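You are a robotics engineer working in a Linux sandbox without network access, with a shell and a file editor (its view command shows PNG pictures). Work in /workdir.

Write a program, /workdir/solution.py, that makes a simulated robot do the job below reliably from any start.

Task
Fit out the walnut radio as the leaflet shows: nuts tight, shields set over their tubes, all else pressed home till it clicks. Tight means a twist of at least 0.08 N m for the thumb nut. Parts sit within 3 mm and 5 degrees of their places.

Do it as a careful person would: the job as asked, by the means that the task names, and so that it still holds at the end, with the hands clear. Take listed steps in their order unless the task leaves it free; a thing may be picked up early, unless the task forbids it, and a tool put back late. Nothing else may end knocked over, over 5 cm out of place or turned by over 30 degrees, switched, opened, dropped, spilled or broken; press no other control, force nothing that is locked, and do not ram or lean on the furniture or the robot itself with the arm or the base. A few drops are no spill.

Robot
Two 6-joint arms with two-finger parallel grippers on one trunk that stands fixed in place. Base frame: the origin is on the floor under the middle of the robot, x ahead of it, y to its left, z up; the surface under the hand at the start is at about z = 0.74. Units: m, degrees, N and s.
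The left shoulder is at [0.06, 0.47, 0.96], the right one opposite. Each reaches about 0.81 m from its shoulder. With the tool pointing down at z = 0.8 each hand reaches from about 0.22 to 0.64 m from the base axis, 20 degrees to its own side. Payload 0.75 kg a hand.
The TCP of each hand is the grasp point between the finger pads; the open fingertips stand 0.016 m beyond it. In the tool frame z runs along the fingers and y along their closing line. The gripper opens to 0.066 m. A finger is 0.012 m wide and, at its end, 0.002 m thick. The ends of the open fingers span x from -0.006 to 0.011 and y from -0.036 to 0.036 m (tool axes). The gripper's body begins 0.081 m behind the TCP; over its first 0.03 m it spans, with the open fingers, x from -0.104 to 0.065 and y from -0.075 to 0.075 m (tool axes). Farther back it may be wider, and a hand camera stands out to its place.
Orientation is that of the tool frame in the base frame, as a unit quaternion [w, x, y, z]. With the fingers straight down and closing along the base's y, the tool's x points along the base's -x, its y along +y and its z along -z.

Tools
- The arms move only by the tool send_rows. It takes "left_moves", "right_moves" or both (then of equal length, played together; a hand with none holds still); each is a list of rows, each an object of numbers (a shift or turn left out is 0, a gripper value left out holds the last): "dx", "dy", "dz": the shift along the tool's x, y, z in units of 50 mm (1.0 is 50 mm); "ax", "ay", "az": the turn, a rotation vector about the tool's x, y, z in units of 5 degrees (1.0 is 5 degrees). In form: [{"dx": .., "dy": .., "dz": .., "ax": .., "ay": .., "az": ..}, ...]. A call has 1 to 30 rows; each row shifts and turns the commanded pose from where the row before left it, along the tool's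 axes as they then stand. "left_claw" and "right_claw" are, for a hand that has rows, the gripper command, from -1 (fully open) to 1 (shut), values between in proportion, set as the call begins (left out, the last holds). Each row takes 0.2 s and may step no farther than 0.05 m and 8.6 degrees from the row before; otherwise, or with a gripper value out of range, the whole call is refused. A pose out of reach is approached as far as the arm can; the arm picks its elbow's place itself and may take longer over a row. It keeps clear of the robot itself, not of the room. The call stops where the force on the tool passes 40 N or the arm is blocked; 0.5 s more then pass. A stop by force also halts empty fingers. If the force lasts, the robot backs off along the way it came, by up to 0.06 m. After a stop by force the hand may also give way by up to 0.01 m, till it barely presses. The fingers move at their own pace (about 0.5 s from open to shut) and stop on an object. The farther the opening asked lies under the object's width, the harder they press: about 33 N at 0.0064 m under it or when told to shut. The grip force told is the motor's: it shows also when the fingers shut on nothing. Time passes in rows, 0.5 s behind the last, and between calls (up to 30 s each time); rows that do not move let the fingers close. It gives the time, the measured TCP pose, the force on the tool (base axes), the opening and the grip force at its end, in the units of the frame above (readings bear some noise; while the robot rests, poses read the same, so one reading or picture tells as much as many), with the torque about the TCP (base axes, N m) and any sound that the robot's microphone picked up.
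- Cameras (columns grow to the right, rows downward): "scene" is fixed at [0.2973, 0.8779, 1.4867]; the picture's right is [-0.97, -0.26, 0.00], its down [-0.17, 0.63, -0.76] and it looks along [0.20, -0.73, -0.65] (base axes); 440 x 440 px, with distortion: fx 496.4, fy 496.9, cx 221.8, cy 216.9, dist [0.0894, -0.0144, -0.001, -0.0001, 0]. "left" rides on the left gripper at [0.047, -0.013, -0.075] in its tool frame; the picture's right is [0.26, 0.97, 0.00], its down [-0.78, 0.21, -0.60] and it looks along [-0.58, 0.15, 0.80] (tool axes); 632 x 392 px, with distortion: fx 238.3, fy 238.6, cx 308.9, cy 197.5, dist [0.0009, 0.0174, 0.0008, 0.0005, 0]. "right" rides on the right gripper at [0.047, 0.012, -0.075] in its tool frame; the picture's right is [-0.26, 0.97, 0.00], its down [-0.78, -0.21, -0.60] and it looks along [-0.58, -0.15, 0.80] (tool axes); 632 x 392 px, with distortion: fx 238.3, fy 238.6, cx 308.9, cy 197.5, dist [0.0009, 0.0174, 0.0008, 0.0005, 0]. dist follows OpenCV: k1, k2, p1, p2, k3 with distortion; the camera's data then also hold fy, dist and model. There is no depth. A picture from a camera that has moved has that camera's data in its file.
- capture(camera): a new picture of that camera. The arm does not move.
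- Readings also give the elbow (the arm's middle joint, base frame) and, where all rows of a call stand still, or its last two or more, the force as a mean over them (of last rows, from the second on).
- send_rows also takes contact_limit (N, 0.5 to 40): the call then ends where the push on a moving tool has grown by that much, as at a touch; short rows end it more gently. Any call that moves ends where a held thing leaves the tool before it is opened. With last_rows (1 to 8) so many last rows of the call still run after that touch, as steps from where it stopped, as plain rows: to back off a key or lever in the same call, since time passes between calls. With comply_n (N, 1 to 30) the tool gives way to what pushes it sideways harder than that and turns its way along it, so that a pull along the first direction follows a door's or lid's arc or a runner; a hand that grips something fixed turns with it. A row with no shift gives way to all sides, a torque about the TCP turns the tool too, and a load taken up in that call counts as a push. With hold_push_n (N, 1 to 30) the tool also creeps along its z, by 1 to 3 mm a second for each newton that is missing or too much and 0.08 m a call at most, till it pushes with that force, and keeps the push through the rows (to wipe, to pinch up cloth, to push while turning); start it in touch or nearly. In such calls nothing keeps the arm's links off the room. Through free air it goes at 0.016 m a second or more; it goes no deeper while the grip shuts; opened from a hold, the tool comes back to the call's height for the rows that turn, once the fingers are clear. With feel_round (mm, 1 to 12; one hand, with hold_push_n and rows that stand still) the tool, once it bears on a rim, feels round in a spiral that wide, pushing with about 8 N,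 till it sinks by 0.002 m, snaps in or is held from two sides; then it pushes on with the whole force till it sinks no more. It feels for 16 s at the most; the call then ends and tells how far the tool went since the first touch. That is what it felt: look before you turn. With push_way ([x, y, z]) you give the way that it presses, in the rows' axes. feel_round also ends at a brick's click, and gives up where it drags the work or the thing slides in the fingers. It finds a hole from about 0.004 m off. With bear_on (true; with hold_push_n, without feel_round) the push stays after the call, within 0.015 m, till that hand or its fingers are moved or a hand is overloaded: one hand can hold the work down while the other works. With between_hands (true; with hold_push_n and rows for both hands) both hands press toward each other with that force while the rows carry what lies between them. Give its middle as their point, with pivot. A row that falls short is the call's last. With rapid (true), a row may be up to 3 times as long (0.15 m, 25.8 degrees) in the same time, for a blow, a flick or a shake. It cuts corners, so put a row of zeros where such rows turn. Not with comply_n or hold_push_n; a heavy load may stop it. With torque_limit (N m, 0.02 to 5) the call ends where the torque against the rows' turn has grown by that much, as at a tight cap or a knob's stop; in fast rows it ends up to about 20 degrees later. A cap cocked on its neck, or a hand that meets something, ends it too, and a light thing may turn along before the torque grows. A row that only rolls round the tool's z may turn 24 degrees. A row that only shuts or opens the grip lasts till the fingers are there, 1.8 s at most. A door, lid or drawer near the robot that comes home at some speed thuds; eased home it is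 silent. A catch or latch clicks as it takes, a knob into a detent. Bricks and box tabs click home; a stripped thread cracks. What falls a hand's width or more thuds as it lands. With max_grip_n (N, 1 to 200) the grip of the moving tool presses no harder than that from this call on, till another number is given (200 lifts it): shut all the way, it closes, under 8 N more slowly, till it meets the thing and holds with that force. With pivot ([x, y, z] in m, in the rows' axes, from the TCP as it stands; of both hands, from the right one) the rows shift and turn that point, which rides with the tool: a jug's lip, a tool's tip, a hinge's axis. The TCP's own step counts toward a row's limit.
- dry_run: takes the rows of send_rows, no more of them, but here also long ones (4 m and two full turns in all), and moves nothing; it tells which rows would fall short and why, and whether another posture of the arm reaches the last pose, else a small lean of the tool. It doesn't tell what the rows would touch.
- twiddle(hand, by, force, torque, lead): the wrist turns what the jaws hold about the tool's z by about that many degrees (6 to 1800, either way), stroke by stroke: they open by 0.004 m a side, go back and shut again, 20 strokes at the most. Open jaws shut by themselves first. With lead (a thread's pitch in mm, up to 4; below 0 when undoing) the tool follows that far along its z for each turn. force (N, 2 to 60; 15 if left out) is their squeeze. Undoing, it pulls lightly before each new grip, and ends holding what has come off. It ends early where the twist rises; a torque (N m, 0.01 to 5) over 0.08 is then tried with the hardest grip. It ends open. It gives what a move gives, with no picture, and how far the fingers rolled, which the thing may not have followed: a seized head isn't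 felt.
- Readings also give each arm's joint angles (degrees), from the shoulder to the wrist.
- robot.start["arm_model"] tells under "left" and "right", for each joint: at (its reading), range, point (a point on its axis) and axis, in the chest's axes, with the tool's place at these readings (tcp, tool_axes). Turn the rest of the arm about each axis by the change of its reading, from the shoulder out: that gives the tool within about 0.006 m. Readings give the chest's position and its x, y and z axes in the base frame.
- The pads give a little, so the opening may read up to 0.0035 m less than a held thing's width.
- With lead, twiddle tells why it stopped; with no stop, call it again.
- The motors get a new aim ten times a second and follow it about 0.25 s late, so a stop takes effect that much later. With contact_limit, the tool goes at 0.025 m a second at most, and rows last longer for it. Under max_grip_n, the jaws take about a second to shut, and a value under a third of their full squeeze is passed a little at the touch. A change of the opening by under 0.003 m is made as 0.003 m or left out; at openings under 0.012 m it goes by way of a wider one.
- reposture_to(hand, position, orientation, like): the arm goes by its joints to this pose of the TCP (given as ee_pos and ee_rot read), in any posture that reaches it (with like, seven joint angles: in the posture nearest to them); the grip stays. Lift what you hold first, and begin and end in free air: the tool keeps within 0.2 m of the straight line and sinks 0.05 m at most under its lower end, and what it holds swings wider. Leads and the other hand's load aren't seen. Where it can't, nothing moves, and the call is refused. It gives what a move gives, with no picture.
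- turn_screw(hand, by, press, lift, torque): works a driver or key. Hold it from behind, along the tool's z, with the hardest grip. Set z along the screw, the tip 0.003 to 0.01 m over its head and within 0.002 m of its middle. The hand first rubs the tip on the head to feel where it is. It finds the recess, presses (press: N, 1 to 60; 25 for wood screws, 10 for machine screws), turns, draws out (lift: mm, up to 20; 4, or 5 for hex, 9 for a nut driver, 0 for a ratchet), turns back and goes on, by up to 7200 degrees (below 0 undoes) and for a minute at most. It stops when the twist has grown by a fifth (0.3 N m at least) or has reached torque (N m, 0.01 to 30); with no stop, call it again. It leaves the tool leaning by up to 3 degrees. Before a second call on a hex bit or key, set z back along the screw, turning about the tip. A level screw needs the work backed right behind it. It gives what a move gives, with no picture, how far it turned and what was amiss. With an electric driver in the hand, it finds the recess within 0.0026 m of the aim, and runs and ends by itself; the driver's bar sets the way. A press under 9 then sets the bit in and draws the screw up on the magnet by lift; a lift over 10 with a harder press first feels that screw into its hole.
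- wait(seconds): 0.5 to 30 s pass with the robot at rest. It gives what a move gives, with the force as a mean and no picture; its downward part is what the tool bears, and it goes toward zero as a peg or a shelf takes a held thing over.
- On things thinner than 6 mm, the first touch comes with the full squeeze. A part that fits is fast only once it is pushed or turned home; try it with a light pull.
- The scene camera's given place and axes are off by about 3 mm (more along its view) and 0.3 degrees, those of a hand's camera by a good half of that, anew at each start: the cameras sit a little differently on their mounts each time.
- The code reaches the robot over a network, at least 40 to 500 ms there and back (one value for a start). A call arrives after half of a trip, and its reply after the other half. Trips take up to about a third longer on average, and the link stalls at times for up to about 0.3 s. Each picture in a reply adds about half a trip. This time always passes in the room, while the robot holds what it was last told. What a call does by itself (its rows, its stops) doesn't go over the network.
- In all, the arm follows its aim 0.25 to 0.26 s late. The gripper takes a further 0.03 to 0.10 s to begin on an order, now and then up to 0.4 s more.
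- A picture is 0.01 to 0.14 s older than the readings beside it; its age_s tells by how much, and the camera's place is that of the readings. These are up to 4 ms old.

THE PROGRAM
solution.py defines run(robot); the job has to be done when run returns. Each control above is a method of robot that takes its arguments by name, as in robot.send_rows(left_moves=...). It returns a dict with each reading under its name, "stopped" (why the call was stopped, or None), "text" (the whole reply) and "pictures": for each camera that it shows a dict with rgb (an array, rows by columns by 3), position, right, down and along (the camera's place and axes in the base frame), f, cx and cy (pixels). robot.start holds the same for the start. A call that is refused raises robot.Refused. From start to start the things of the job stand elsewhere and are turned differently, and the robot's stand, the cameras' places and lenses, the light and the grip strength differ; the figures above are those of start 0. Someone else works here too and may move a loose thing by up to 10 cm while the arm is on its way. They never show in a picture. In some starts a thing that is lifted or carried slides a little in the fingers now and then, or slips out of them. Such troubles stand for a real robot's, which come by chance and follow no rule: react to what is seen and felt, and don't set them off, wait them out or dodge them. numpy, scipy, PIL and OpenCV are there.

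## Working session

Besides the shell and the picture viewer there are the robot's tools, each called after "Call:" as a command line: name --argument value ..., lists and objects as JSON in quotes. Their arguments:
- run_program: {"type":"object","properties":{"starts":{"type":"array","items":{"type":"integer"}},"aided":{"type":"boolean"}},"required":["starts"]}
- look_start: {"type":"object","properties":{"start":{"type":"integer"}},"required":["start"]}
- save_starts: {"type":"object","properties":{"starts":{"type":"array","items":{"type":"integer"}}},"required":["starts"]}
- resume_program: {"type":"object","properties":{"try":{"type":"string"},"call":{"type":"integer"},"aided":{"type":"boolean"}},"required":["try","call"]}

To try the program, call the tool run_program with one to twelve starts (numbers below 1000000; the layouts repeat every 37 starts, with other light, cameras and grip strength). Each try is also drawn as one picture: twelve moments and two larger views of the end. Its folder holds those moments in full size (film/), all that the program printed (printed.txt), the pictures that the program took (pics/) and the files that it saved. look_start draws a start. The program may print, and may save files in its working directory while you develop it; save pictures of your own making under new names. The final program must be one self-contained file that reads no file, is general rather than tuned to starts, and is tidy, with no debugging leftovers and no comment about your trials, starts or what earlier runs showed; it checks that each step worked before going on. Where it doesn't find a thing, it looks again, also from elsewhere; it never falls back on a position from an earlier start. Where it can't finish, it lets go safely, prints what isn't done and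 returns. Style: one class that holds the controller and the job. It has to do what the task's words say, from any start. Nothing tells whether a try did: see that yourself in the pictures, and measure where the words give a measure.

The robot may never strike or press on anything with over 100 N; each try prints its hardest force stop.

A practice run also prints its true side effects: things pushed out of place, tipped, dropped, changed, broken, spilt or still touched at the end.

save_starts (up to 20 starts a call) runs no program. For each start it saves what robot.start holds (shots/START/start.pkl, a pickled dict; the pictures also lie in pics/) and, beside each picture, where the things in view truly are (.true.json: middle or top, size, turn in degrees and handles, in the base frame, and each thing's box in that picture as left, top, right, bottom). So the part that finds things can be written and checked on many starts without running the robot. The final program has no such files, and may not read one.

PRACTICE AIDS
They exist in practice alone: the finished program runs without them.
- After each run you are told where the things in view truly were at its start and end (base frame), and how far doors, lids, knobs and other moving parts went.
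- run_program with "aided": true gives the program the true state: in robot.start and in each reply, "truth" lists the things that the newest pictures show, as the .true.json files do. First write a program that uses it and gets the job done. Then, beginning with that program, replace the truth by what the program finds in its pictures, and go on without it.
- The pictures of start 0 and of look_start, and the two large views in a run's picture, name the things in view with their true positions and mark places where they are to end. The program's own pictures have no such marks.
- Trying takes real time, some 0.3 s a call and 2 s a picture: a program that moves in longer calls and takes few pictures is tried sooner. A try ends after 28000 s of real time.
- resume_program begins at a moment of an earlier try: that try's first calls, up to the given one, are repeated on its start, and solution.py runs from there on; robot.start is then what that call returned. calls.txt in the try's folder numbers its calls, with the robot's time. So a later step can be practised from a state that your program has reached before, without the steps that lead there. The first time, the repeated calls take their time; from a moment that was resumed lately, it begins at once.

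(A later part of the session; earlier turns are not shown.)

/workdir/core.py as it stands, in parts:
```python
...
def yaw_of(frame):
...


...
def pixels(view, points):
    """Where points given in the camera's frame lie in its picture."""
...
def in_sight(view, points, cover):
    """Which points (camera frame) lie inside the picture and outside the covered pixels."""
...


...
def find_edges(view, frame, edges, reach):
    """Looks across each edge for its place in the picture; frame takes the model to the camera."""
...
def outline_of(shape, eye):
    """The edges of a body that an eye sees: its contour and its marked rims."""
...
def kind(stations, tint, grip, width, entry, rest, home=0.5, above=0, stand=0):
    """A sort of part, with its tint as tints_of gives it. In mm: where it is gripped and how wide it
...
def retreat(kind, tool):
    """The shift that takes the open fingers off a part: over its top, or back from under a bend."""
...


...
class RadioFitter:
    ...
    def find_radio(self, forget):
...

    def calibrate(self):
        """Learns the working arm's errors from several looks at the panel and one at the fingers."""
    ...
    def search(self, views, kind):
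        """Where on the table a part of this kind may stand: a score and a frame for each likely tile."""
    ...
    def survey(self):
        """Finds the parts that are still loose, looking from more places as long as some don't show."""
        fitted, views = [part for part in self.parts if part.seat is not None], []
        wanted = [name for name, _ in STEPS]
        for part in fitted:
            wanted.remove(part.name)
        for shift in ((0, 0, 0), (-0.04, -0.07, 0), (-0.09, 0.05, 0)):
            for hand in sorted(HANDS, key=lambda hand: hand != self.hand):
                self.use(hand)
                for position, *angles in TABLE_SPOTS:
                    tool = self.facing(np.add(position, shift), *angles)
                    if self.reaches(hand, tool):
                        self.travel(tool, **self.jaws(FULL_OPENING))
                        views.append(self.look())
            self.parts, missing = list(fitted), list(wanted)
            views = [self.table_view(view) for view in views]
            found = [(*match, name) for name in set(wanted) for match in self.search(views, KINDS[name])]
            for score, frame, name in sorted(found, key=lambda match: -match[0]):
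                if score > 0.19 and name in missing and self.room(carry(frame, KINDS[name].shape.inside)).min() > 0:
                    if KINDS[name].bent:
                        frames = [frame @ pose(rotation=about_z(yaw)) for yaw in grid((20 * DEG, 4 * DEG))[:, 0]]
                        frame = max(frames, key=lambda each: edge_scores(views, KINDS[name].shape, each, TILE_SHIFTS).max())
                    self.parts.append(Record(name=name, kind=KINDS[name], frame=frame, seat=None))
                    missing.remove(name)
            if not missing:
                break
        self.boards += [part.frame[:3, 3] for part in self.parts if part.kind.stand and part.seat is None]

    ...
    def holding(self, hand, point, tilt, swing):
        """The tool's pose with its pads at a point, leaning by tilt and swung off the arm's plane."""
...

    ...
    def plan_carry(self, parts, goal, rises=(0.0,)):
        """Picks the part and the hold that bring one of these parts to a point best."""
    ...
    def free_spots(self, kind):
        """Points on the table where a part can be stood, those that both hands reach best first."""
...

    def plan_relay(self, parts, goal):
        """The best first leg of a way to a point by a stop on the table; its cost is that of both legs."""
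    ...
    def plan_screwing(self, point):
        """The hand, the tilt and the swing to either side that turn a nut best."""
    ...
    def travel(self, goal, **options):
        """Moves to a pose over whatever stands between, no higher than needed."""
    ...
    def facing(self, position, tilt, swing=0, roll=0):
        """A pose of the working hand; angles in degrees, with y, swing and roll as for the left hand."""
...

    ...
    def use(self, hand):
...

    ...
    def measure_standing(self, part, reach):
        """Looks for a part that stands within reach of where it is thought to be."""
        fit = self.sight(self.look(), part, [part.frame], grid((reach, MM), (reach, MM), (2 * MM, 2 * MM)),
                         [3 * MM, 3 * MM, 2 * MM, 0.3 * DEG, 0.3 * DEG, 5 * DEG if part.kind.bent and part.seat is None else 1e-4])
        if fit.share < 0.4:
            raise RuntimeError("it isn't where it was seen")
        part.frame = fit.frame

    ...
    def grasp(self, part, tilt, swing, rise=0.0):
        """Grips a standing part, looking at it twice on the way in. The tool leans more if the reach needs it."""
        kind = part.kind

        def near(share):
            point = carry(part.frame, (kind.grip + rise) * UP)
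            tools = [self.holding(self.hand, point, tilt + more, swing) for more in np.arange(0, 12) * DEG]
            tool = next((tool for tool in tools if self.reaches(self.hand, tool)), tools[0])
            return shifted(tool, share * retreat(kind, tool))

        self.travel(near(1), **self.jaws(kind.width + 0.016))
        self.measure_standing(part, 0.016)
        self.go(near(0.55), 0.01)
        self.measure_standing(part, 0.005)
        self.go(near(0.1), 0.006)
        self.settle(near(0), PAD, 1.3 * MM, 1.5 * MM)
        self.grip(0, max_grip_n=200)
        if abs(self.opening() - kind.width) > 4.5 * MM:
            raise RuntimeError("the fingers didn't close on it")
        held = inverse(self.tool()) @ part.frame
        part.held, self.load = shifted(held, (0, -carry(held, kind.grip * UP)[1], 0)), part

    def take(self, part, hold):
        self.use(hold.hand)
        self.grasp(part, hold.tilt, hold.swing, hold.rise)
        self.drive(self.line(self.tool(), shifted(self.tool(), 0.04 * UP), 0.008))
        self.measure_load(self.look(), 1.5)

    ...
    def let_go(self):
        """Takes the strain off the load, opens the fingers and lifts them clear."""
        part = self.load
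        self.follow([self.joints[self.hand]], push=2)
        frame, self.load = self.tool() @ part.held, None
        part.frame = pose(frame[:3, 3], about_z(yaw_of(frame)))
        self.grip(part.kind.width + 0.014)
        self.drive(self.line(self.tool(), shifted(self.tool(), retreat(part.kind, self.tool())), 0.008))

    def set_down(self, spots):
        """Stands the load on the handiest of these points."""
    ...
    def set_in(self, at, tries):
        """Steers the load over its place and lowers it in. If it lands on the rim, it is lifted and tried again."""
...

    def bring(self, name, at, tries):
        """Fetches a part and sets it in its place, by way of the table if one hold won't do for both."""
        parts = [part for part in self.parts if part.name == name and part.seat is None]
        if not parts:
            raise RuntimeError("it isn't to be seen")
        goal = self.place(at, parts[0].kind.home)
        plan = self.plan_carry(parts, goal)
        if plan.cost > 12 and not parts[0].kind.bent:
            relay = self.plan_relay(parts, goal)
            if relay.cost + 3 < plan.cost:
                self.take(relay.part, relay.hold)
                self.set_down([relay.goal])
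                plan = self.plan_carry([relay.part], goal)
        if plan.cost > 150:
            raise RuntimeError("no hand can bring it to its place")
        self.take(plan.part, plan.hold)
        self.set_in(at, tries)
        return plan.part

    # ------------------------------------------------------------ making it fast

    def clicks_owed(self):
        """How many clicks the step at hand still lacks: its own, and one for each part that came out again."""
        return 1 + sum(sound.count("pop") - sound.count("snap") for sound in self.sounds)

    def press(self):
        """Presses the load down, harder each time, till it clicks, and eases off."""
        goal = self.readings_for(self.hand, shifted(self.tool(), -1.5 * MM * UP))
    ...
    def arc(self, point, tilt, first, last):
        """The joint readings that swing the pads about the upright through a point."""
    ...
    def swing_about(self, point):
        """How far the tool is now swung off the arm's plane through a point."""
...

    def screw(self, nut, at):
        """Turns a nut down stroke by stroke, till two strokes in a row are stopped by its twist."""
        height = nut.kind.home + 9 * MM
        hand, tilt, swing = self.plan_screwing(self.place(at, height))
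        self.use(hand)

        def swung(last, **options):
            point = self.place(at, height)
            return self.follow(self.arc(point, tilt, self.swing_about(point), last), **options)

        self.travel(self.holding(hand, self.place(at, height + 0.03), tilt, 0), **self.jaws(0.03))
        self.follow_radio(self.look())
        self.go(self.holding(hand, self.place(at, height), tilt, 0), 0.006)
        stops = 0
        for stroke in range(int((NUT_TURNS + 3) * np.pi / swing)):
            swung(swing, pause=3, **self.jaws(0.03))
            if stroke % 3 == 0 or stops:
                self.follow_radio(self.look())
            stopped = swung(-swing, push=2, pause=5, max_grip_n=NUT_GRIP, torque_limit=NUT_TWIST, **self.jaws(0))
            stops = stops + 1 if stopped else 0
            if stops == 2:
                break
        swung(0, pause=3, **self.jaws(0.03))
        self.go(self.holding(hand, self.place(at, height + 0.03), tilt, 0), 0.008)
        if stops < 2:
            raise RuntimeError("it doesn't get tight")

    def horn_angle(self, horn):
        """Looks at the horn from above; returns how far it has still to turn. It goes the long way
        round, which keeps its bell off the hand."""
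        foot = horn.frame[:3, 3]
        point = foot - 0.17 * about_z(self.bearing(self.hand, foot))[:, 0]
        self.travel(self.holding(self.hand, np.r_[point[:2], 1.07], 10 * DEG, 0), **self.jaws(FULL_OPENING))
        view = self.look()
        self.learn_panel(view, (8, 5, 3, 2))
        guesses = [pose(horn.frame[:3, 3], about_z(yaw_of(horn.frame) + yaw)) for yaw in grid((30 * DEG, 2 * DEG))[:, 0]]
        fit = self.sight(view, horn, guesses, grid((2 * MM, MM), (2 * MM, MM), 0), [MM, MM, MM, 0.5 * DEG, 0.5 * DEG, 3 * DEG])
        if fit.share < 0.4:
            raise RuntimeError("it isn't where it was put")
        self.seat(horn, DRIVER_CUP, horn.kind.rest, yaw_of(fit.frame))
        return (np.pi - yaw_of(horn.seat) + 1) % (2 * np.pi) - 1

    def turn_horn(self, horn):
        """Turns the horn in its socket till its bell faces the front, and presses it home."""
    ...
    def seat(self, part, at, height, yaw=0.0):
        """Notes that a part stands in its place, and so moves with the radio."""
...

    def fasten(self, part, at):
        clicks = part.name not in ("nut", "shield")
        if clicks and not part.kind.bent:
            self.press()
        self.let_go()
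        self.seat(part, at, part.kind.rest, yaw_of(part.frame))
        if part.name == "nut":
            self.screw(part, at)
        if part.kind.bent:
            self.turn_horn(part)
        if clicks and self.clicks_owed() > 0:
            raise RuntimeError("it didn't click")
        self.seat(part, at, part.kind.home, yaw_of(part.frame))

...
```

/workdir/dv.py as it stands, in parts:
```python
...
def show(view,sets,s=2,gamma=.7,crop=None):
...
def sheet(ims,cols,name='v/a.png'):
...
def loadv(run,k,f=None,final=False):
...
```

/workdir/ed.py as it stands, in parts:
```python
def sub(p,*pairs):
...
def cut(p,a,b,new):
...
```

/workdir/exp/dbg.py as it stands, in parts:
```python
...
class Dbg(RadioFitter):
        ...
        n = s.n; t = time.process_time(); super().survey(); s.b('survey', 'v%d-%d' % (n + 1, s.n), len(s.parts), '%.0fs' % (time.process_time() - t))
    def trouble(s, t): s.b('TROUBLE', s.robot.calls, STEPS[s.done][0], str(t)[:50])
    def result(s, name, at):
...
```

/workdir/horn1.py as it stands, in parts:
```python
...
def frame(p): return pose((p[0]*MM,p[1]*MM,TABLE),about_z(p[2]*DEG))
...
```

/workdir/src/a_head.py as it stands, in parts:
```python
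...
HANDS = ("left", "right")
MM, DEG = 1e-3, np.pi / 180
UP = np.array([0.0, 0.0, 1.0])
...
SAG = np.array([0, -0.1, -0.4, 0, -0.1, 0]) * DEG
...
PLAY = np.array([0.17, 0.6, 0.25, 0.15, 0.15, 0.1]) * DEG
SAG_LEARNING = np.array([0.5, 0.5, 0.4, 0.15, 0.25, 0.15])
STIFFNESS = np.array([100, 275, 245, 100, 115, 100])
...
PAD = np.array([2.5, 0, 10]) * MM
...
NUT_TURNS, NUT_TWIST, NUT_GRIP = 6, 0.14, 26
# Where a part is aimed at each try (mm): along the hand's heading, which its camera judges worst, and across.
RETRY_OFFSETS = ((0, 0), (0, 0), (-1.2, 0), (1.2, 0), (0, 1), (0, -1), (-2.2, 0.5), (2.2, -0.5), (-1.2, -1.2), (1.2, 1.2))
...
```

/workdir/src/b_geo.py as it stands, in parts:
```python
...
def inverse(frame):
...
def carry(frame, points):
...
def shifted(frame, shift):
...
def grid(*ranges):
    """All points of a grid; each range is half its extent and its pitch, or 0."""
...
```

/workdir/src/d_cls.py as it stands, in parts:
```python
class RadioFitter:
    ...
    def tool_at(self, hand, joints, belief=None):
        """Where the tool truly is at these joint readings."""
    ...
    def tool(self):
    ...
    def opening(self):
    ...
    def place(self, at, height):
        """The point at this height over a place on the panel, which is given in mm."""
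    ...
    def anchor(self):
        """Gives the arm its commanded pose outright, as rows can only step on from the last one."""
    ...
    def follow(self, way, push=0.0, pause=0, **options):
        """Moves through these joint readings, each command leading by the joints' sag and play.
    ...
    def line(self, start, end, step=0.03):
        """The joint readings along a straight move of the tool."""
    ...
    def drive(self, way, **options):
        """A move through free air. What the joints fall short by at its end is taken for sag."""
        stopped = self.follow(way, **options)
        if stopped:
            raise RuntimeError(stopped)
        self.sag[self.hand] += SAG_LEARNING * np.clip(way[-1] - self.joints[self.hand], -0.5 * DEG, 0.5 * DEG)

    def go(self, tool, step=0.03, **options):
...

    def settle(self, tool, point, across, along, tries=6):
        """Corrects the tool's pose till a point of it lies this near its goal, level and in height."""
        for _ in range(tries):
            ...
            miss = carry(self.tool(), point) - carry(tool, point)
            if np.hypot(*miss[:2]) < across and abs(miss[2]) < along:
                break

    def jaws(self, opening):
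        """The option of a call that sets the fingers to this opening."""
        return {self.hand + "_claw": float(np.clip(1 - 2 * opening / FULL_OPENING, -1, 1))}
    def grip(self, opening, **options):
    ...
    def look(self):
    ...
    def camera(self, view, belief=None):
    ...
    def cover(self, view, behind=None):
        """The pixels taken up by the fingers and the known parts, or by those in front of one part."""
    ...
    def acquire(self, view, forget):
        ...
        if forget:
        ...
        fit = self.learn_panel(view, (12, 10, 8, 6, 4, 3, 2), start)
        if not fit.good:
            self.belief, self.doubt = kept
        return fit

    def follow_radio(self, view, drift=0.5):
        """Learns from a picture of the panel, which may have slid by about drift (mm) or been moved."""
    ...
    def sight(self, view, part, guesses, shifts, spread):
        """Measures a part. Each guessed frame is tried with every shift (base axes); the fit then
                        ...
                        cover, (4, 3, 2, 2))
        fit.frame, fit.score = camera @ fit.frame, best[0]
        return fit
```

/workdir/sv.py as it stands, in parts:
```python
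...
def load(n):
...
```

View /workdir/v/a.png

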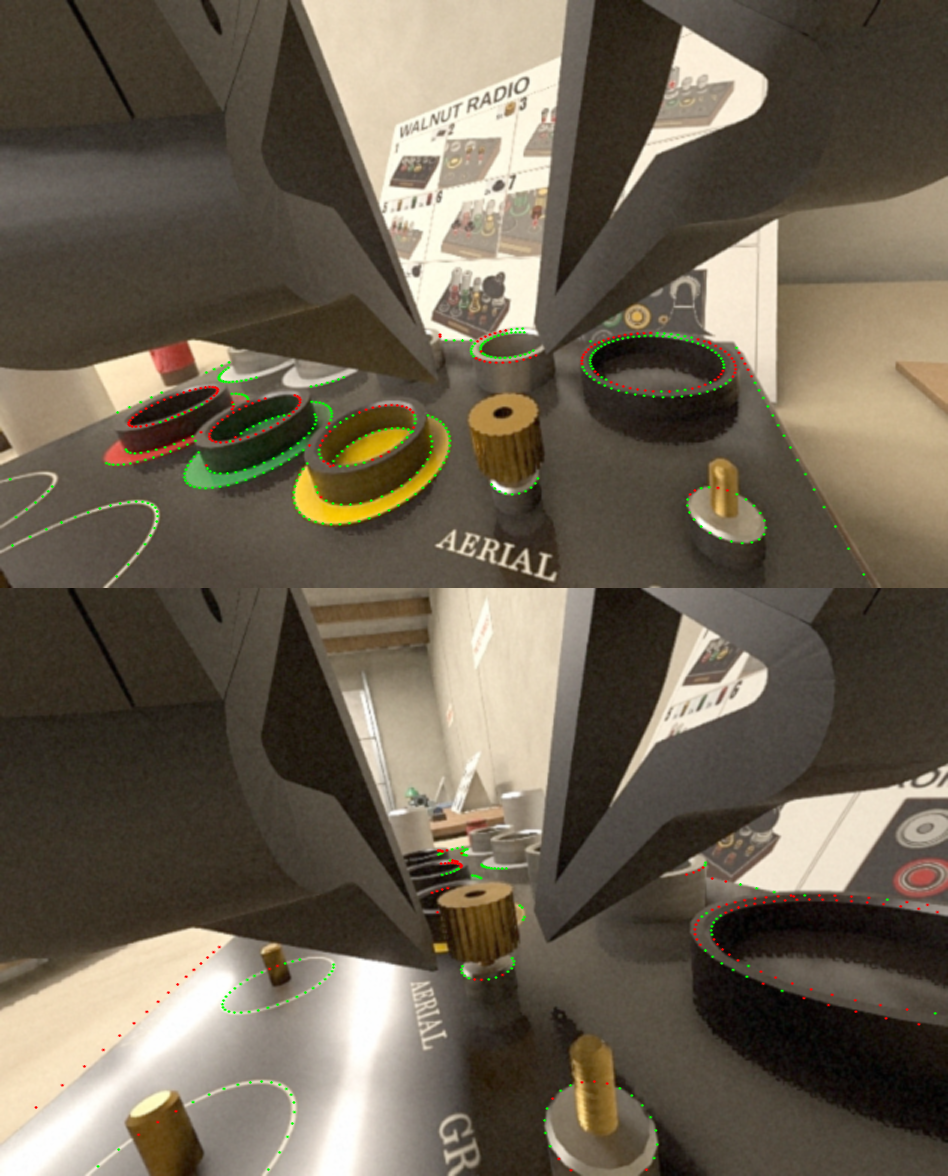

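```bash
cd /workdir; cat > sg.py <<'E'
import sys
from dv import *
import __main__
np.set_printoptions(precision=2)
for run in sys.argv[1:]:
    S={h:[] for h in HANDS}
    for p in sorted(glob.glob(f'runs/{run}/ck_*.pkl')):
        n,d=pickle.load(open(p,'rb'))
        for h in HANDS: S[h].append((d['sag'][h]-SAG)/DEG)
    for h in HANDS: print(run,h,np.min(S[h],0),np.max(S[h],0))
E
python3 sg.py 027_start1 027_start0 027_start12; grep -c . runs/027_start1/log.txt; grep "settled" runs/027_start1/log.txt | awk '{print $4}' | sort | uniq -c; grep -E "TRUE" runs/027_start1/log.txt
```

```text
027_start1 left [ 0.08 -0.81 -0.17 -0.39 -0.46 -0.03] [0.23 0.17 0.34 0.02 0.33 0.44]
027_start1 right [-0.02  0.02 -1.38 -0.83 -0.4  -0.11] [0.93 0.79 0.24 0.23 1.12 1.  ]
027_start0 left [ 0.06  0.21 -0.21 -0.    0.12  0.03] [ 0.16  0.28 -0.13  0.01  0.13  0.03]
027_start0 right [-0.04  0.24 -0.72 -0.    0.07  0.04] [-0.03  0.51 -0.04  0.02  0.07  0.4 ]
027_start12 left [ 0.06 -0.21  0.11 -0.01  0.05  0.03] [ 0.07  0.04  0.19 -0.01  0.12  0.05]
027_start12 right [-0.26  0.3  -0.48  0.08 -0.19 -0.06] [-0.01  0.38 -0.2   0.53  0.23 -0.03]
429
     15 1
      5 2
      2 3
      5 4
      4 5
      5 6
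 127 TRUE nut [-2.  0.  8.] 3.0
 196 TRUE nut [-1.  0.  8.] 71.0
 225 TRUE tube [-1.  1.  0.] -67.0
 254 TRUE tube [-2.  1.  0.] 9.0
 279 TRUE tube [-2.  1.  0.] -25.0
 302 TRUE tube [-3.  1.  0.] -18.0
 329 TRUE shield [-1.  0.  0.] -47.0
 355 TRUE shield [-3.  0.  0.] -14.0
 387 TRUE yellow coil [-2.  0.  0.] -33.0
 417 TRUE green coil [-2.  0.  0.] -30.0
 449 TRUE red coil [-2.  0.  0.] -22.0
 474 TRUE dial [-3. -0.  1.] -15.0
 508 TRUE dial [-2.  0.  1.] 117.0
 542 TRUE knob [-2.  0.  1.] -7.0
 576 TRUE knob [-1.  0.  1.] 25.0
```

```bash
cd /workdir; cat runs/*/log.txt runs/*/printed.txt 2>/dev/null | grep -o "stopped[^|]*" | sed 's/[0-9.]\+/N/g' | cut -c1-170 | sort | uniq -c | sort -rn | head -20;  cat runs/*/log.txt runs/*/printed.txt 2>/dev/null | grep -o "heard[^|]*" | sed 's/[0-9.]\+/N/g' | cut -c1-100 | sort | uniq -c | sort -rn | head; sed -n '/STEP 15/,$p' runs/027_start1/log.txt | cut -c1-170
```

```text
      7 stopped in row N (right hand): the held thing left the tool; the commanded pose is now the measured one
      5 stopped in row N (right hand): the held thing left the tool;
      3 stopped in row N (right hand): the force on the tool passed its limit at N N (the readings are from after the stop); the commanded pose is now the measured one
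      3 stopped in row N (left hand): the force on the tool passed its limit at N N (the readings are from after the stop); the commanded pose is now the measured one
      2 stopped in row N (right hand): the force on the tool passed its limit at N N (the readings are from after the stop); the commanded pose is now the measured one {'stopped'
      1 stopped', 'text', 'taken', 'truth', 'pictures'])
      1 stopped', 'text', 't', 'left_ee_pos', 'left_ee_rot', 'left_ft_force', 'left_wrist_torque', 'left_gripper_width', 'left_finger_force', 'left_joint angles', 'left_elbow', '
      1 stopped in row N (right hand): the held thing left the tool;;>> N stopped in row N (right hand): the held thing left the tool;;>> N stopped in row N (right hand): the hel
      1 stopped in row N (right hand): the held thing left the tool
      1 stopped in row N (right hand): the force on the tool passed ;TROUBLE N nut stopped in row N (right hand): the force on the tool passed its limit at N N (the readings are 
      1 stopped in row N (right hand): the force on the tool passed 
      1 stopped in row N (right hand): the arm was blocked; the commanded pose is now the measured one
      1 stopped in row N (right hand): the arm was blocked; the comm;GAVE UP stopped in row N (right hand): the arm was blocked
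      1 stopped in row N (right hand): the arm was blocked; the comm
      1 stopped in row N (right hand): the arm was blocked
      1 stopped in row N (left hand): the force on the tool passed i
     20 heard: snap
      3 heard: pop
      1 heard: snap {"left joints allow a turn about the tool's z of": [N, -N], 'heard': 'snap'}
      1 heard: pop {"left joints allow a turn about the tool's z of": [N, -N], 'heard': 'pop'}
 576 STEP 15 driver (68, -125) t=1696
 576 TAKE driver right [ 600. -179.  740.] cost 0.7 tilt 20 swing 0 rise 0
 578  v135 driver  sc0.54 sh0.69 n192 d[ 1.6 -0.3 -0.4] lean[-0.2  0. ]
 580  v136 driver  sc0.59 sh0.70 n189 d[-0.1 -0.   0. ] lean[-0.2  0. ]
 586  settled in 5 [-0.1  0.9 -0.2]
 589  v137 driver HELD sc0.56 sh0.69 n107 d[-0.4 -0.2  0.2] lean[0.4 0.3] | sc0.59 sh0.67 n105 d[-0.4 -0.2  0.2] lean[0.4 0.3]
 591  v138 driver HELD sc0.71 sh0.79 n123 d[-0.  -0.   0.1] lean[-0.2 -0.4] | sc0.71 sh0.78 n122 d[-0.1 -0.1  0.1] lean[-0.1 -0.3]
 591  panel v138 True 0.74 n122 tool shift [0.1 0.  0.1]
 593  v139 driver HELD sc0.73 sh0.78 n122 d[-0.1 -0.  -0. ] lean[ 0.2 -0.1] | sc0.73 sh0.79 n124 d[-0.1 -0.1 -0.1] lean[0.2 0. ]
 593  panel v139 True 0.68 n95 tool shift [ 0.  -0.1  0.1]
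 595  v140 driver HELD sc0.73 sh0.78 n121 d[ 0.   0.  -0.1] lean[-0.1 -0.2] | sc0.73 sh0.78 n122 d[-0.   0.  -0.1] lean[-0.  -0.2]
 595  panel v140 True 0.61 n86 tool shift [ 0.  -0.   0.1]
 600  settled in 5 [-0.4  0.4 -1.5]
 601  pushed 0.1 [ 0.1  0.4  6.4 -0.1 -0.3] F[ 6  4 -2] T0.00 w26.4 g31
 602  pushed 0.1 [-1.  -0.6  3.1 -0.3 -0.2] F[-6 -4 -3] T0.00 w26.4 g31
 602 LOWER driver [0. 0.] True
 603  pushed 0.3 [-0.4 -0.2  1.7 -0.1 -0. ] F[-9 -6 -1] T-0.01 w26.4 g31
 604  pushed 8 [ 0.4  0.5  1.1 -0.3 -0.2] F[ 4  3 14] T0.03 w26.4 g31
 605  pushed 14 [ 0.2  0.3  1.  -0.2 -0.1] F[-4 -2 16] T-0.01 w26.4 g31
 606 >> heard: snap
 606  pushed 20 [ 0.1  0.3  0.  -0.2 -0.2] F[ 4  3 26] T-0.04 w26.4 g31
 610 STEP 16 horn (68, -125) t=1767
 610 TAKE horn right [ 720. -209.  746.] cost 10.5 tilt 60 swing -30 rise 0
 612  v142 horn  sc0.57 sh0.73 n191 d[0.2 1.2 2.4] lean[-0.9 -1.9] yaw -85.7
 614  v143 horn  sc0.66 sh0.75 n189 d[ 0.3  0.4 -0.1] lean[-1.  -2.1] yaw -89.0
 617  settled in 2 [ 0.   0.2 -0.1]
 620  v144 horn HELD sc0.61 sh0.80 n133 d[ 1.2 -0.2 -0.3] lean[-1.5 -2.3] yaw -88.8 | sc0.61 sh0.80 n135 d[ 1.3 -0.3 -0.3] lean[-1.6 -2.3] yaw -88.3
 622  v145 horn HELD sc0.67 sh0.77 n128 d[-0.   0.1  0. ] lean[-0.2 -0.9] yaw -72.3 | sc0.67 sh0.77 n129 d[-0.1  0.1  0.1] lean[-0.2 -0.9] yaw -71.7
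 622  panel v145 False 0.00 n0 tool shift [0. 0. 0.]
 624  v146 horn HELD sc0.66 sh0.78 n130 d[ 0. -0. -0.] lean[-1.2 -1.6] yaw -72.5 | sc0.66 sh0.77 n129 d[ 0.4 -0.  -0. ] lean[-1.5 -1.6] yaw -71.8
 624  panel v146 False 0.00 n0 tool shift [0. 0. 0.]
 626  v147 horn HELD sc0.66 sh0.77 n127 d[-0.   0.1  0. ] lean[-0.6 -1.4] yaw -72.5 | sc0.66 sh0.77 n128 d[-0.   0.1  0. ] lean[-0.6 -1.4] yaw -71.8
 626  panel v147 False 0.00 n0 tool shift [0. 0. 0.]
 629  settled in 3 [ 0.2  0.7 -0.7]
 630  pushed 0.1 [ 1.8  1.3 43.  -0.5 -0.9] F[-1 -1  1] T0.06 w20.7 g31
 631  pushed 0.1 [ 0.2  0.4 38.8 -0.2 -1. ] F[-4 -4  1] T0.09 w20.7 g30
 631 LOWER horn [0. 0.] True
 632  pushed 0.3 [ 2.5  1.5 32.8 -0.7 -0.7] F[-4 -4  2] T-0.08 w20.7 g31
 636  v148 horn  sc0.62 sh0.75 n199 d[-4.2 -0.7 -2.6] lean[-0.1 -0.2] yaw -75.0
 636 STROKE 255.04371421103295 [ 40. -60.  70.]
 638  v149 horn  sc0.51 sh0.65 n208 d[-1.1  0.3  0.8] lean[-0.1  0.1] yaw -74.3
 640  v150 horn  sc0.53 sh0.67 n206 d[ 0.5  0.1 -0.5] lean[-0.3  0.1] yaw -73.4
 642  settled in 1 [-0.4 -0.6 -0.2]
 644  pushed 1.5 [ 0.8 -1.3 30.4 -0.6 -1. ] F[-7 -3  1] T-0.14 w20.7 g31
 648  v151 horn  sc0.51 sh0.60 n170 d[-0.4 -1.3  0.9] lean[ 0.1 -0.3] yaw 57.6
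 648 STROKE 122.38484595953138 [ 45.  -55.   67.4]
 651  v152 horn  sc0.63 sh0.77 n187 d[-1.5  3.1 -1.4] lean[ 0.1 -0.1] yaw 58.9
 653  v153 horn  sc0.65 sh0.79 n171 d[-0.2  0.2  0.4] lean[-0. -0.] yaw 64.5
 655  settled in 1 [-0.  -1.1 -1. ]
 657  pushed 1.5 [ 0.1 -0.9 30.  -0.6 -0.6] F[-8 -3  3] T-0.16 w20.5 g31
 658  pushed 8 [ 0.5 -0.5 29.5 -0.7 -1.2] F[-5 -2 12] T-0.19 w20.5 g31
 659  pushed 14 [ 0.6 -0.5 29.5 -0.7 -1.2] F[ 9  5 13] T0.04 w20.5 g31
 660  pushed 20 [ 0.7 -0.6 29.3 -0.9 -1.2] F[-2  0 18] T-0.21 w20.5 g31
 661 >> heard: snap
 661  pushed 26 [ 1.7  0.1 28.  -1.3 -1.4] F[ 8  5 22] T0.03 w20.5 g31
 662 >> heard: pop
 662 ## >> 662 pop
 663 >> heard: snap
```

```bash
cd /workdir; cat > fp.py <<'E'
import sys,re
from dv import *
rng=np.random.default_rng(0)
for run in sys.argv[1:]:
  L=open(f'runs/{run}/log.txt').read().split('\n')
  for i,l in enumerate(L):
    if 'TAKE' in l:
        m=re.search(r'v(\d+) (.*?)  sc(\S+) sh(\S+)',L[i+1])
        if not m: continue
        k,name=int(m[1]),m[2]; f,v=loadv(run,k); T=f.tool_at(v.hand,v.joints)
        p=min([p for p in f.parts if p.name==name],key=lambda p:np.linalg.norm(p.frame[:2,3]-T[:2,3])); out=[]
        for t in range(14):
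            a=rng.uniform(0,7); F=shifted(p.frame,rng.uniform(.022,.06)*np.array([np.cos(a),np.sin(a),0]))
            r=f.sight(v,p,[F],grid((.016,MM),(.016,MM),(2*MM,2*MM)),[3*MM,3*MM,2*MM,.3*DEG,.3*DEG,1e-4])
            if np.linalg.norm(r.frame[:2,3]-p.frame[:2,3])>.006: out.append((r.score,r.share))
        out=np.array(out); print(name,m[3],m[4],'false',np.sort(out[:,0])[-3:].round(2),np.sort(out[:,1])[-3:].round(2))
E
python3 fp.py 027_start1
```

```text
nut 0.70 0.98 false [0.2  0.22 0.22] [0.28 0.29 0.3 ]
nut 0.72 0.93 false [0.1  0.15 0.26] [0.28 0.28 0.36]
tube 0.47 0.54 false [0.25 0.37 0.52] [0.33 0.43 0.44]
tube 0.43 0.48 false [0.25 0.27 0.28] [0.34 0.36 0.45]
tube 0.45 0.49 false [0.24 0.25 0.28] [0.26 0.29 0.3 ]
tube 0.45 0.51 false [0.22 0.22 0.26] [0.24 0.28 0.34]
shield 0.55 0.74 false [0.19 0.19 0.22] [0.25 0.27 0.28]
shield 0.51 0.72 false [0.15 0.15 0.17] [0.29 0.3  0.32]
yellow coil 0.86 0.87 false [0.21 0.21 0.31] [0.15 0.2  0.21]
green coil 0.84 0.94 false [0.24 0.34 0.36] [0.22 0.22 0.24]
red coil 0.83 0.92 false [0.22 0.22 0.23] [0.18 0.21 0.23]
dial 0.54 0.81 false [0.16 0.17 0.18] [0.19 0.2  0.2 ]
dial 0.53 0.80 false [0.16 0.18 0.18] [0.2  0.22 0.24]
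knob 0.58 0.82 false [0.12 0.14 0.14] [0.19 0.2  0.39]
knob 0.51 0.76 false [0.18 0.24 0.24] [0.14 0.15 0.17]
driver 0.54 0.69 false [0.21 0.22 0.23] [0.16 0.23 0.25]
horn 0.57 0.73 false [0.2  0.25 0.29] [0.21 0.21 0.21]
```

```bash
cd /workdir; cat > sp.py <<'E'
import sys,re
from dv import *
ims=[]
for run,k,name in eval(sys.argv[1]):
    f,v=loadv(run,k); T=f.tool_at(v.hand,v.joints)
    p=f.load if f.load and f.load.name==name else min([p for p in f.parts if p.name==name],key=lambda p:np.linalg.norm(p.frame[:2,3]-T[:2,3]))
    F0=T@p.held if p is f.load else p.frame
    r=f.sight(v,p,[F0],grid((.008,MM),(.008,MM),(2*MM,2*MM)),[3*MM,3*MM,2*MM,(2 if p is f.load else .3)*DEG,(2 if p is f.load else .3)*DEG,1e-4])
    F=inverse(f.camera(v))@r.frame; e=outline_of(p.kind.shape,inverse(F)[:3,3]); e=e[in_sight(v,carry(F,e[:,:3]),f.cover(v,p))]
    found,across,trust=find_edges(v,F,e,2); uv=pixels(v,carry(F,e[:,:3])); hit=(np.abs(((uv-found)*across).sum(1))<.8)&(trust>0)
    print(k,name,r.score,r.share,(r.frame-F0)[:3,3]*1e3); R=np.ptp(uv,axis=0).max()/2+15
    ims.append(show(v,[(uv[hit],(0,255,0)),(uv[~hit],(255,0,0))],s=210/R,crop=((uv.min(0)+uv.max(0))/2,R)))
sheet(ims,3)
E
grep -E "v[0-9]+ tube" runs/027_start1/log.txt runs/027_start12/log.txt | cut -c1-120 | head -14; python3 sp.py "[('027_start1',k,'tube') for k in (38,39,40,45,46,47)]"
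```

```text
runs/027_start1/log.txt: 199  v42 tube  sc0.47 sh0.54 n83 d[-0.9  3.8  3. ] lean[-0.1 -0.2]
runs/027_start1/log.txt: 201  v43 tube  sc0.47 sh0.49 n93 d[ 0.1  0.1 -2.2] lean[-0.1 -0.1]
runs/027_start1/log.txt: 206  v44 tube HELD sc0.46 sh0.62 n102 d[ 3.   0.3 -0.8] lean[-0.6  0.3] | sc0.58 sh0.56 n93 d[ 
runs/027_start1/log.txt: 208  v45 tube HELD sc0.50 sh0.51 n85 d[ 0.  -0.1 -0.1] lean[0.1 0.1] | sc0.50 sh0.52 n87 d[ 0. 
runs/027_start1/log.txt: 210  v46 tube HELD sc0.47 sh0.53 n87 d[-0.2  0.  -0.1] lean[ 0.1 -0.3] | sc0.47 sh0.46 n75 d[-2
runs/027_start1/log.txt: 212  v47 tube HELD sc0.50 sh0.56 n92 d[-0.1  0.1  0. ] lean[-0.2 -0.4] | sc0.50 sh0.50 n82 d[-0
runs/027_start1/log.txt: 227  v49 tube  sc0.43 sh0.48 n80 d[-3.7  3.1  2.5] lean[0.1 0.1]
runs/027_start1/log.txt: 229  v50 tube  sc0.46 sh0.49 n105 d[-1.9  2.3  1.5] lean[-0.1  0.1]
runs/027_start1/log.txt: 235  v51 tube HELD sc0.33 sh0.54 n92 d[ 0.4 -1.4 -0.3] lean[-1.   1.8] | sc0.46 sh0.54 n93 d[ 0
runs/027_start1/log.txt: 237  v52 tube HELD sc0.51 sh0.53 n91 d[ 0.2  0.  -0.2] lean[-0.3  0.1] | sc0.51 sh0.56 n97 d[ 0
runs/027_start1/log.txt: 239  v53 tube HELD sc0.50 sh0.56 n96 d[-0.   0.2 -0.1] lean[ 0.3 -0.3] | sc0.50 sh0.57 n98 d[ 0
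runs/027_start1/log.txt: 241  v54 tube HELD sc0.49 sh0.50 n86 d[-0.7  0.  -0.1] lean[ 0.7 -0.4] | sc0.51 sh0.54 n96 d[ 0
runs/027_start1/log.txt: 256  v56 tube  sc0.45 sh0.49 n101 d[-5.1 -0.7  3.2] lean[ 0.1 -0.3]
runs/027_start1/log.txt: 258  v57 tube  sc0.49 sh0.45 n99 d[ 2.1 -1.  -1.6] lean[-0. -0.]
38 tube 0.0 0.0 [-8. -8. -2.]Traceback (most recent call last):
  File "/workdir/sp.py", line 11, in <module>
    print(k,name,r.score,r.share,(r.frame-F0)[:3,3]*1e3); R=np.ptp(uv,axis=0).max()/2+15
                                                            ~~~~~~^^^^^^^^^^^
    return _methods._ptp(a, axis=axis, out=out, **kwargs)
           ~~~~~~~~~~~~~^^^^^^^^^^^^^^^^^^^^^^^^^^^^^^^^^
    umr_maximum(a, axis, None, out, keepdims),
    ~~~~~~~~~~~^^^^^^^^^^^^^^^^^^^^^^^^^^^^^^
ValueError: zero-size array to reduction operation maximum which has no identity
```

View /workdir/v/a.png

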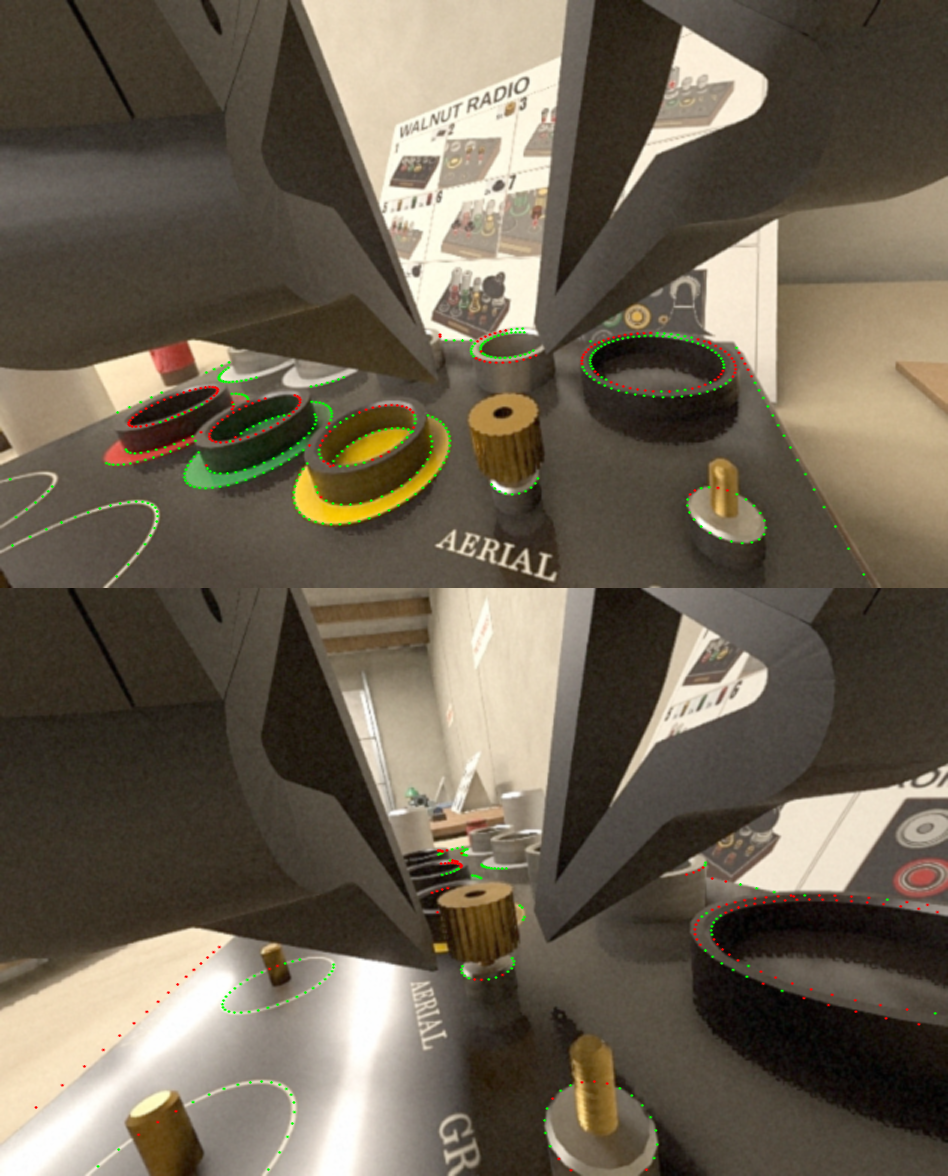

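```bash
cd /workdir; python3 sp.py "[('027_start1',k,'tube') for k in (42,43,44,50,53,57)]"
```

```text
42 tube 0.4639338506520267 0.5263157894736842 [-0.9833  3.7671  3.0872]
43 tube 0.46561649029855634 0.46842105263157896 [ 0.0201  0.1977 -2.1739]
44 tube 0.5488105084532628 0.6402439024390244 [ 3.1617  0.289  -0.8419]
50 tube 0.4594941779651057 0.5416666666666666 [-1.4125  1.7859 -0.37  ]
53 tube 0.5020194212266973 0.5697674418604651 [-0.0148  0.2402 -0.1205]
57 tube 0.4879443160965973 0.47058823529411764 [ 2.2038 -0.9473 -1.6623]
```

View /workdir/v/a.png

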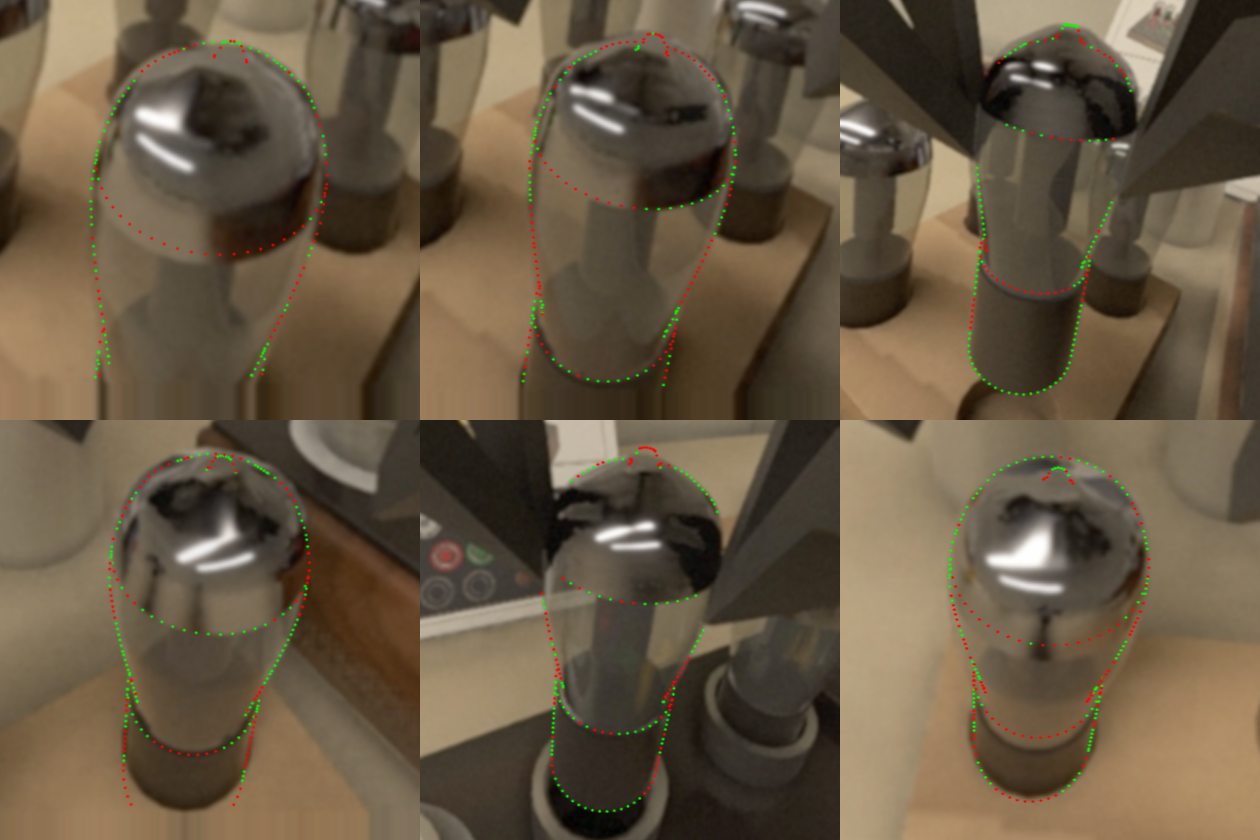

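```bash
cd /workdir; cp -r src old/src4; cat > e1.py <<'E'
from ed import *
sub('src/a_head.py',("SAG_LEARNING = ","SAG_RANGE = 1.6 * DEG\nSAG_LEARNING = "))
sub('src/d_cls.py',
("""        self.sag[self.hand] += SAG_LEARNING * np.clip(way[-1] - self.joints[self.hand], -0.5 * DEG, 0.5 * DEG)
""","""        sag = self.sag[self.hand] + SAG_LEARNING * np.clip(way[-1] - self.joints[self.hand], -0.5 * DEG, 0.5 * DEG)
        self.sag[self.hand] = np.clip(sag, SAG - SAG_RANGE, SAG + SAG_RANGE)
"""),
("""    def settle(self""","""    def shift(self, way):
        self.drive(self.line(self.tool(), shifted(self.tool(), way), 0.008))

    def settle(self"""),
("""            if np.hypot(*miss[:2]) < across and abs(miss[2]) < along:
                break
""","""            if np.hypot(*miss[:2]) < across and abs(miss[2]) < along:
                return
        if np.linalg.norm(miss) > 4 * MM:
            raise RuntimeError("something is in the way")
"""),
("""        fit.frame, fit.score = camera @ fit.frame, best[0]
""","""        fit.frame, fit.score = camera @ fit.frame, best[0]
        fit.good = fit.score + fit.share > 0.74
"""))
sub('src/g_job.py',
("""        if fit.share < 0.4:
            raise RuntimeError("it isn't where it was seen")""","""        if not fit.good:
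            raise RuntimeError("it isn't where it was seen")"""),
("""        self.travel(near(1), **self.jaws(kind.width + 0.016))
        self.measure_standing(part, 0.016)
        self.go(near(0.55), 0.01)
        self.measure_standing(part, 0.005)
        self.go(near(0.1), 0.006)
        self.settle(near(0), PAD, 1.3 * MM, 1.5 * MM)
        self.grip(0, max_grip_n=200)
        if abs(self.opening() - kind.width) > 4.5 * MM:
            raise RuntimeError("the fingers didn't close on it")
""","""        self.travel(near(1), **self.jaws(kind.width + 0.016))
        self.measure_standing(part, 0.016)
        try:
            self.go(near(0.55), 0.01)
            self.measure_standing(part, 0.005)
            self.go(near(0.1), 0.006)
            self.settle(near(0), PAD, 1.3 * MM, 1.5 * MM)
            self.grip(0, max_grip_n=200)
            if abs(self.opening() - kind.width) > 4.5 * MM:
                raise RuntimeError("the fingers didn't close on it")
        except RuntimeError:
            self.grip(kind.width + 0.016)
            self.go(near(1), 0.008)
            raise
"""),
("""        self.drive(self.line(self.tool(), shifted(self.tool(), 0.04 * UP), 0.008))
""","""        self.shift(0.04 * UP)
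"""),
("""        self.drive(self.line(self.tool(), shifted(self.tool(), retreat(part.kind, self.tool())), 0.008))
""","""        self.shift(retreat(part.kind, self.tool()))
"""),
("""        if fit.share < 0.4:
            raise RuntimeError("it isn't where it was put")""","""        if not fit.good:
            raise RuntimeError("it isn't where it was put")"""))
cut('src/g_job.py','    def bring(','    # ------------------------------------------------------------ making it fast','''    def fetch(self, name, at):
        """Takes up a part so that it can go to its place, by way of the table if one hold won't do for both."""
        parts = [part for part in self.parts if part.name == name and part.seat is None]
        if not parts:
            raise RuntimeError("it isn't to be seen")
        goal = self.place(at, parts[0].kind.home)
        plan = self.plan_carry(parts, goal)
        if plan.cost > 12 and not parts[0].kind.bent:
            relay = self.plan_relay(parts, goal)
            if relay.cost + 3 < plan.cost:
                self.take(relay.part, relay.hold)
                self.set_down([relay.goal])
                plan = self.plan_carry([relay.part], goal)
        if plan.cost > 150:
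            raise RuntimeError("no hand can bring it to its place")
        self.take(plan.part, plan.hold)

''')
cut('src/g_job.py','    def screw(','    def horn_angle(','''    def screw(self, nut, at):
        """Turns a nut down stroke by stroke, till two strokes in a row are stopped by its twist.
        Every few strokes it looks whether the radio has crept."""
        height = nut.kind.home + 9 * MM
        hand, tilt, swing = self.plan_screwing(self.place(at, height))
        self.use(hand)

        def over(rise):
            return self.holding(hand, self.place(at, height + rise), tilt, 0)

        def swung(last, **options):
            point = self.place(at, height)
            return self.follow(self.arc(point, tilt, self.swing_about(point), last), **options) or ""

        self.travel(over(0.03), **self.jaws(0.03))
        stops = 0
        for _ in range(int((NUT_TURNS + 4) * np.pi / swing / 3)):
            self.inspect(nut)
            self.go(over(0), 0.006)
            for _ in range(3):
                swung(swing, pause=3, **self.jaws(0.03))
                stopped = swung(-swing, push=2, pause=5, max_grip_n=NUT_GRIP, torque_limit=NUT_TWIST, **self.jaws(0))
                stops = stops + 1 if "torque" in stopped else 0
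                if stops == 2 or "force" in stopped:
                    break
            swung(0, pause=3, **self.jaws(0.03))
            self.go(over(0.03), 0.008)
            if stops == 2:
                return
        raise RuntimeError("it doesn't get tight")

''')
cut('src/g_job.py','    def fasten(',None,'''    def inspect(self, part):
        """Makes sure by a look that a part stands in its place; if it doesn't, it counts as loose again."""
        view = self.look()
        self.follow_radio(view, 0.3)
        fit = self.sight(view, part, [part.frame], grid((2 * MM, MM), (2 * MM, MM), (6 * MM, MM)), [MM, MM, 2 * MM, DEG, DEG, 1e-4])
        if not fit.good:
            raise RuntimeError("it doesn't show in its place")

    def fasten(self, part, at):
        """Presses or screws a part home that has been set in its place, and lets it go."""
        clicks = part.name not in ("nut", "shield")
        if clicks and not part.kind.bent and self.clicks_owed() > 0:
            if not self.load:
                hold = self.plan_carry([part], part.frame[:3, 3]).hold
                self.use(hold.hand)
                self.grasp(part, hold.tilt, hold.swing)
            self.press()
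        if self.load:
            self.let_go()
            self.seat(part, at, part.kind.rest, yaw_of(part.frame))
        if part.name == "nut":
            self.screw(part, at)
        if part.kind.bent:
            self.turn_horn(part)
        if clicks and self.clicks_owed() > 0:
            raise RuntimeError("it didn't click")
        self.seat(part, at, part.kind.home, yaw_of(part.frame))
        self.inspect(part)

    # ------------------------------------------------------------ the job

    def free_hand(self):
        """Lets go of the load in its place or on the table."""
        if self.load and abs(self.opening() - self.load.kind.width) > 5 * MM:
            self.load = None
        if self.load and self.load.seat is not None:
            self.let_go()
        elif self.load:
            self.set_down(self.free_spots(self.load.kind))

    def recover(self):
        """Gets ready to try a step again. The horn can't stand on the table, so it stays in the hand."""
        self.sag[self.hand] = SAG.copy()
        self.anchor()
        if self.load and self.load.kind.bent and self.load.seat is None and self.opening() > self.load.kind.width - 5 * MM:
            return
        self.free_hand()
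        self.find_radio(forget=True)
        self.survey()

    def seated(self, name, at):
        """The part of this name that stands at this place, if there is one."""
        return next((part for part in self.parts if part.name == name and part.seat is not None
                     and np.allclose(part.seat[:2, 3], np.multiply(at, MM))), None)

    def fit(self, name, at):
        """Does one step of the leaflet, trying again where something goes wrong."""
        self.sounds.clear()
        for attempt in range(ATTEMPTS):
            try:
                if attempt:
                    self.recover()
                if not self.seated(name, at):
                    if not self.load:
                        self.fetch(name, at)
                    self.set_in(at, np.roll(RETRY_OFFSETS, -3 * attempt, 0)[:4])
                self.fasten(self.seated(name, at), at)
                return
            except (RuntimeError, self.robot.Refused) as trouble:
                print(f"Trouble with the {name}: {trouble}")
                self.trouble(trouble)
        raise RuntimeError(f"the {name} can't be fitted")

    def prepare(self):
        for self.hand in HANDS[::-1]:
            self.anchor()
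        for self.hand in HANDS[::-1]:
            self.go(self.facing((0.33, 0.45, 1.05), 10))
        for hand in HANDS:
            self.use(hand)
            self.calibrate()
        self.survey()
''')
sub('src/g_job.py',('''                print(f"Trouble with the {name}: {trouble}")\n''',''))
sub('src/a_head.py',("# Where a part is aimed","ATTEMPTS = 5\n# Where a part is aimed"))
sub('src/e_find.py',("""            wanted.remove(part.name)
        for shift in ((0, 0, 0), (-0.04, -0.07, 0), (-0.09, 0.05, 0)):""","""            wanted.remove(part.name)
        for shift in ((0, 0, 0), (-0.04, -0.07, 0), (-0.09, 0.05, 0)) if wanted else ():"""))
sub('exp/dbg.py',("    def trouble(s, t)","""    def inspect(s, part):
        s.p('INSPECT'); super().inspect(part)
    def trouble(s, t)"""))
E
python3 e1.py; ./mk.sh f2 027_start12 00; python3 -m pyflakes core.py 2>/dev/null | head
```

```text
runs/027_start12 call 52
```

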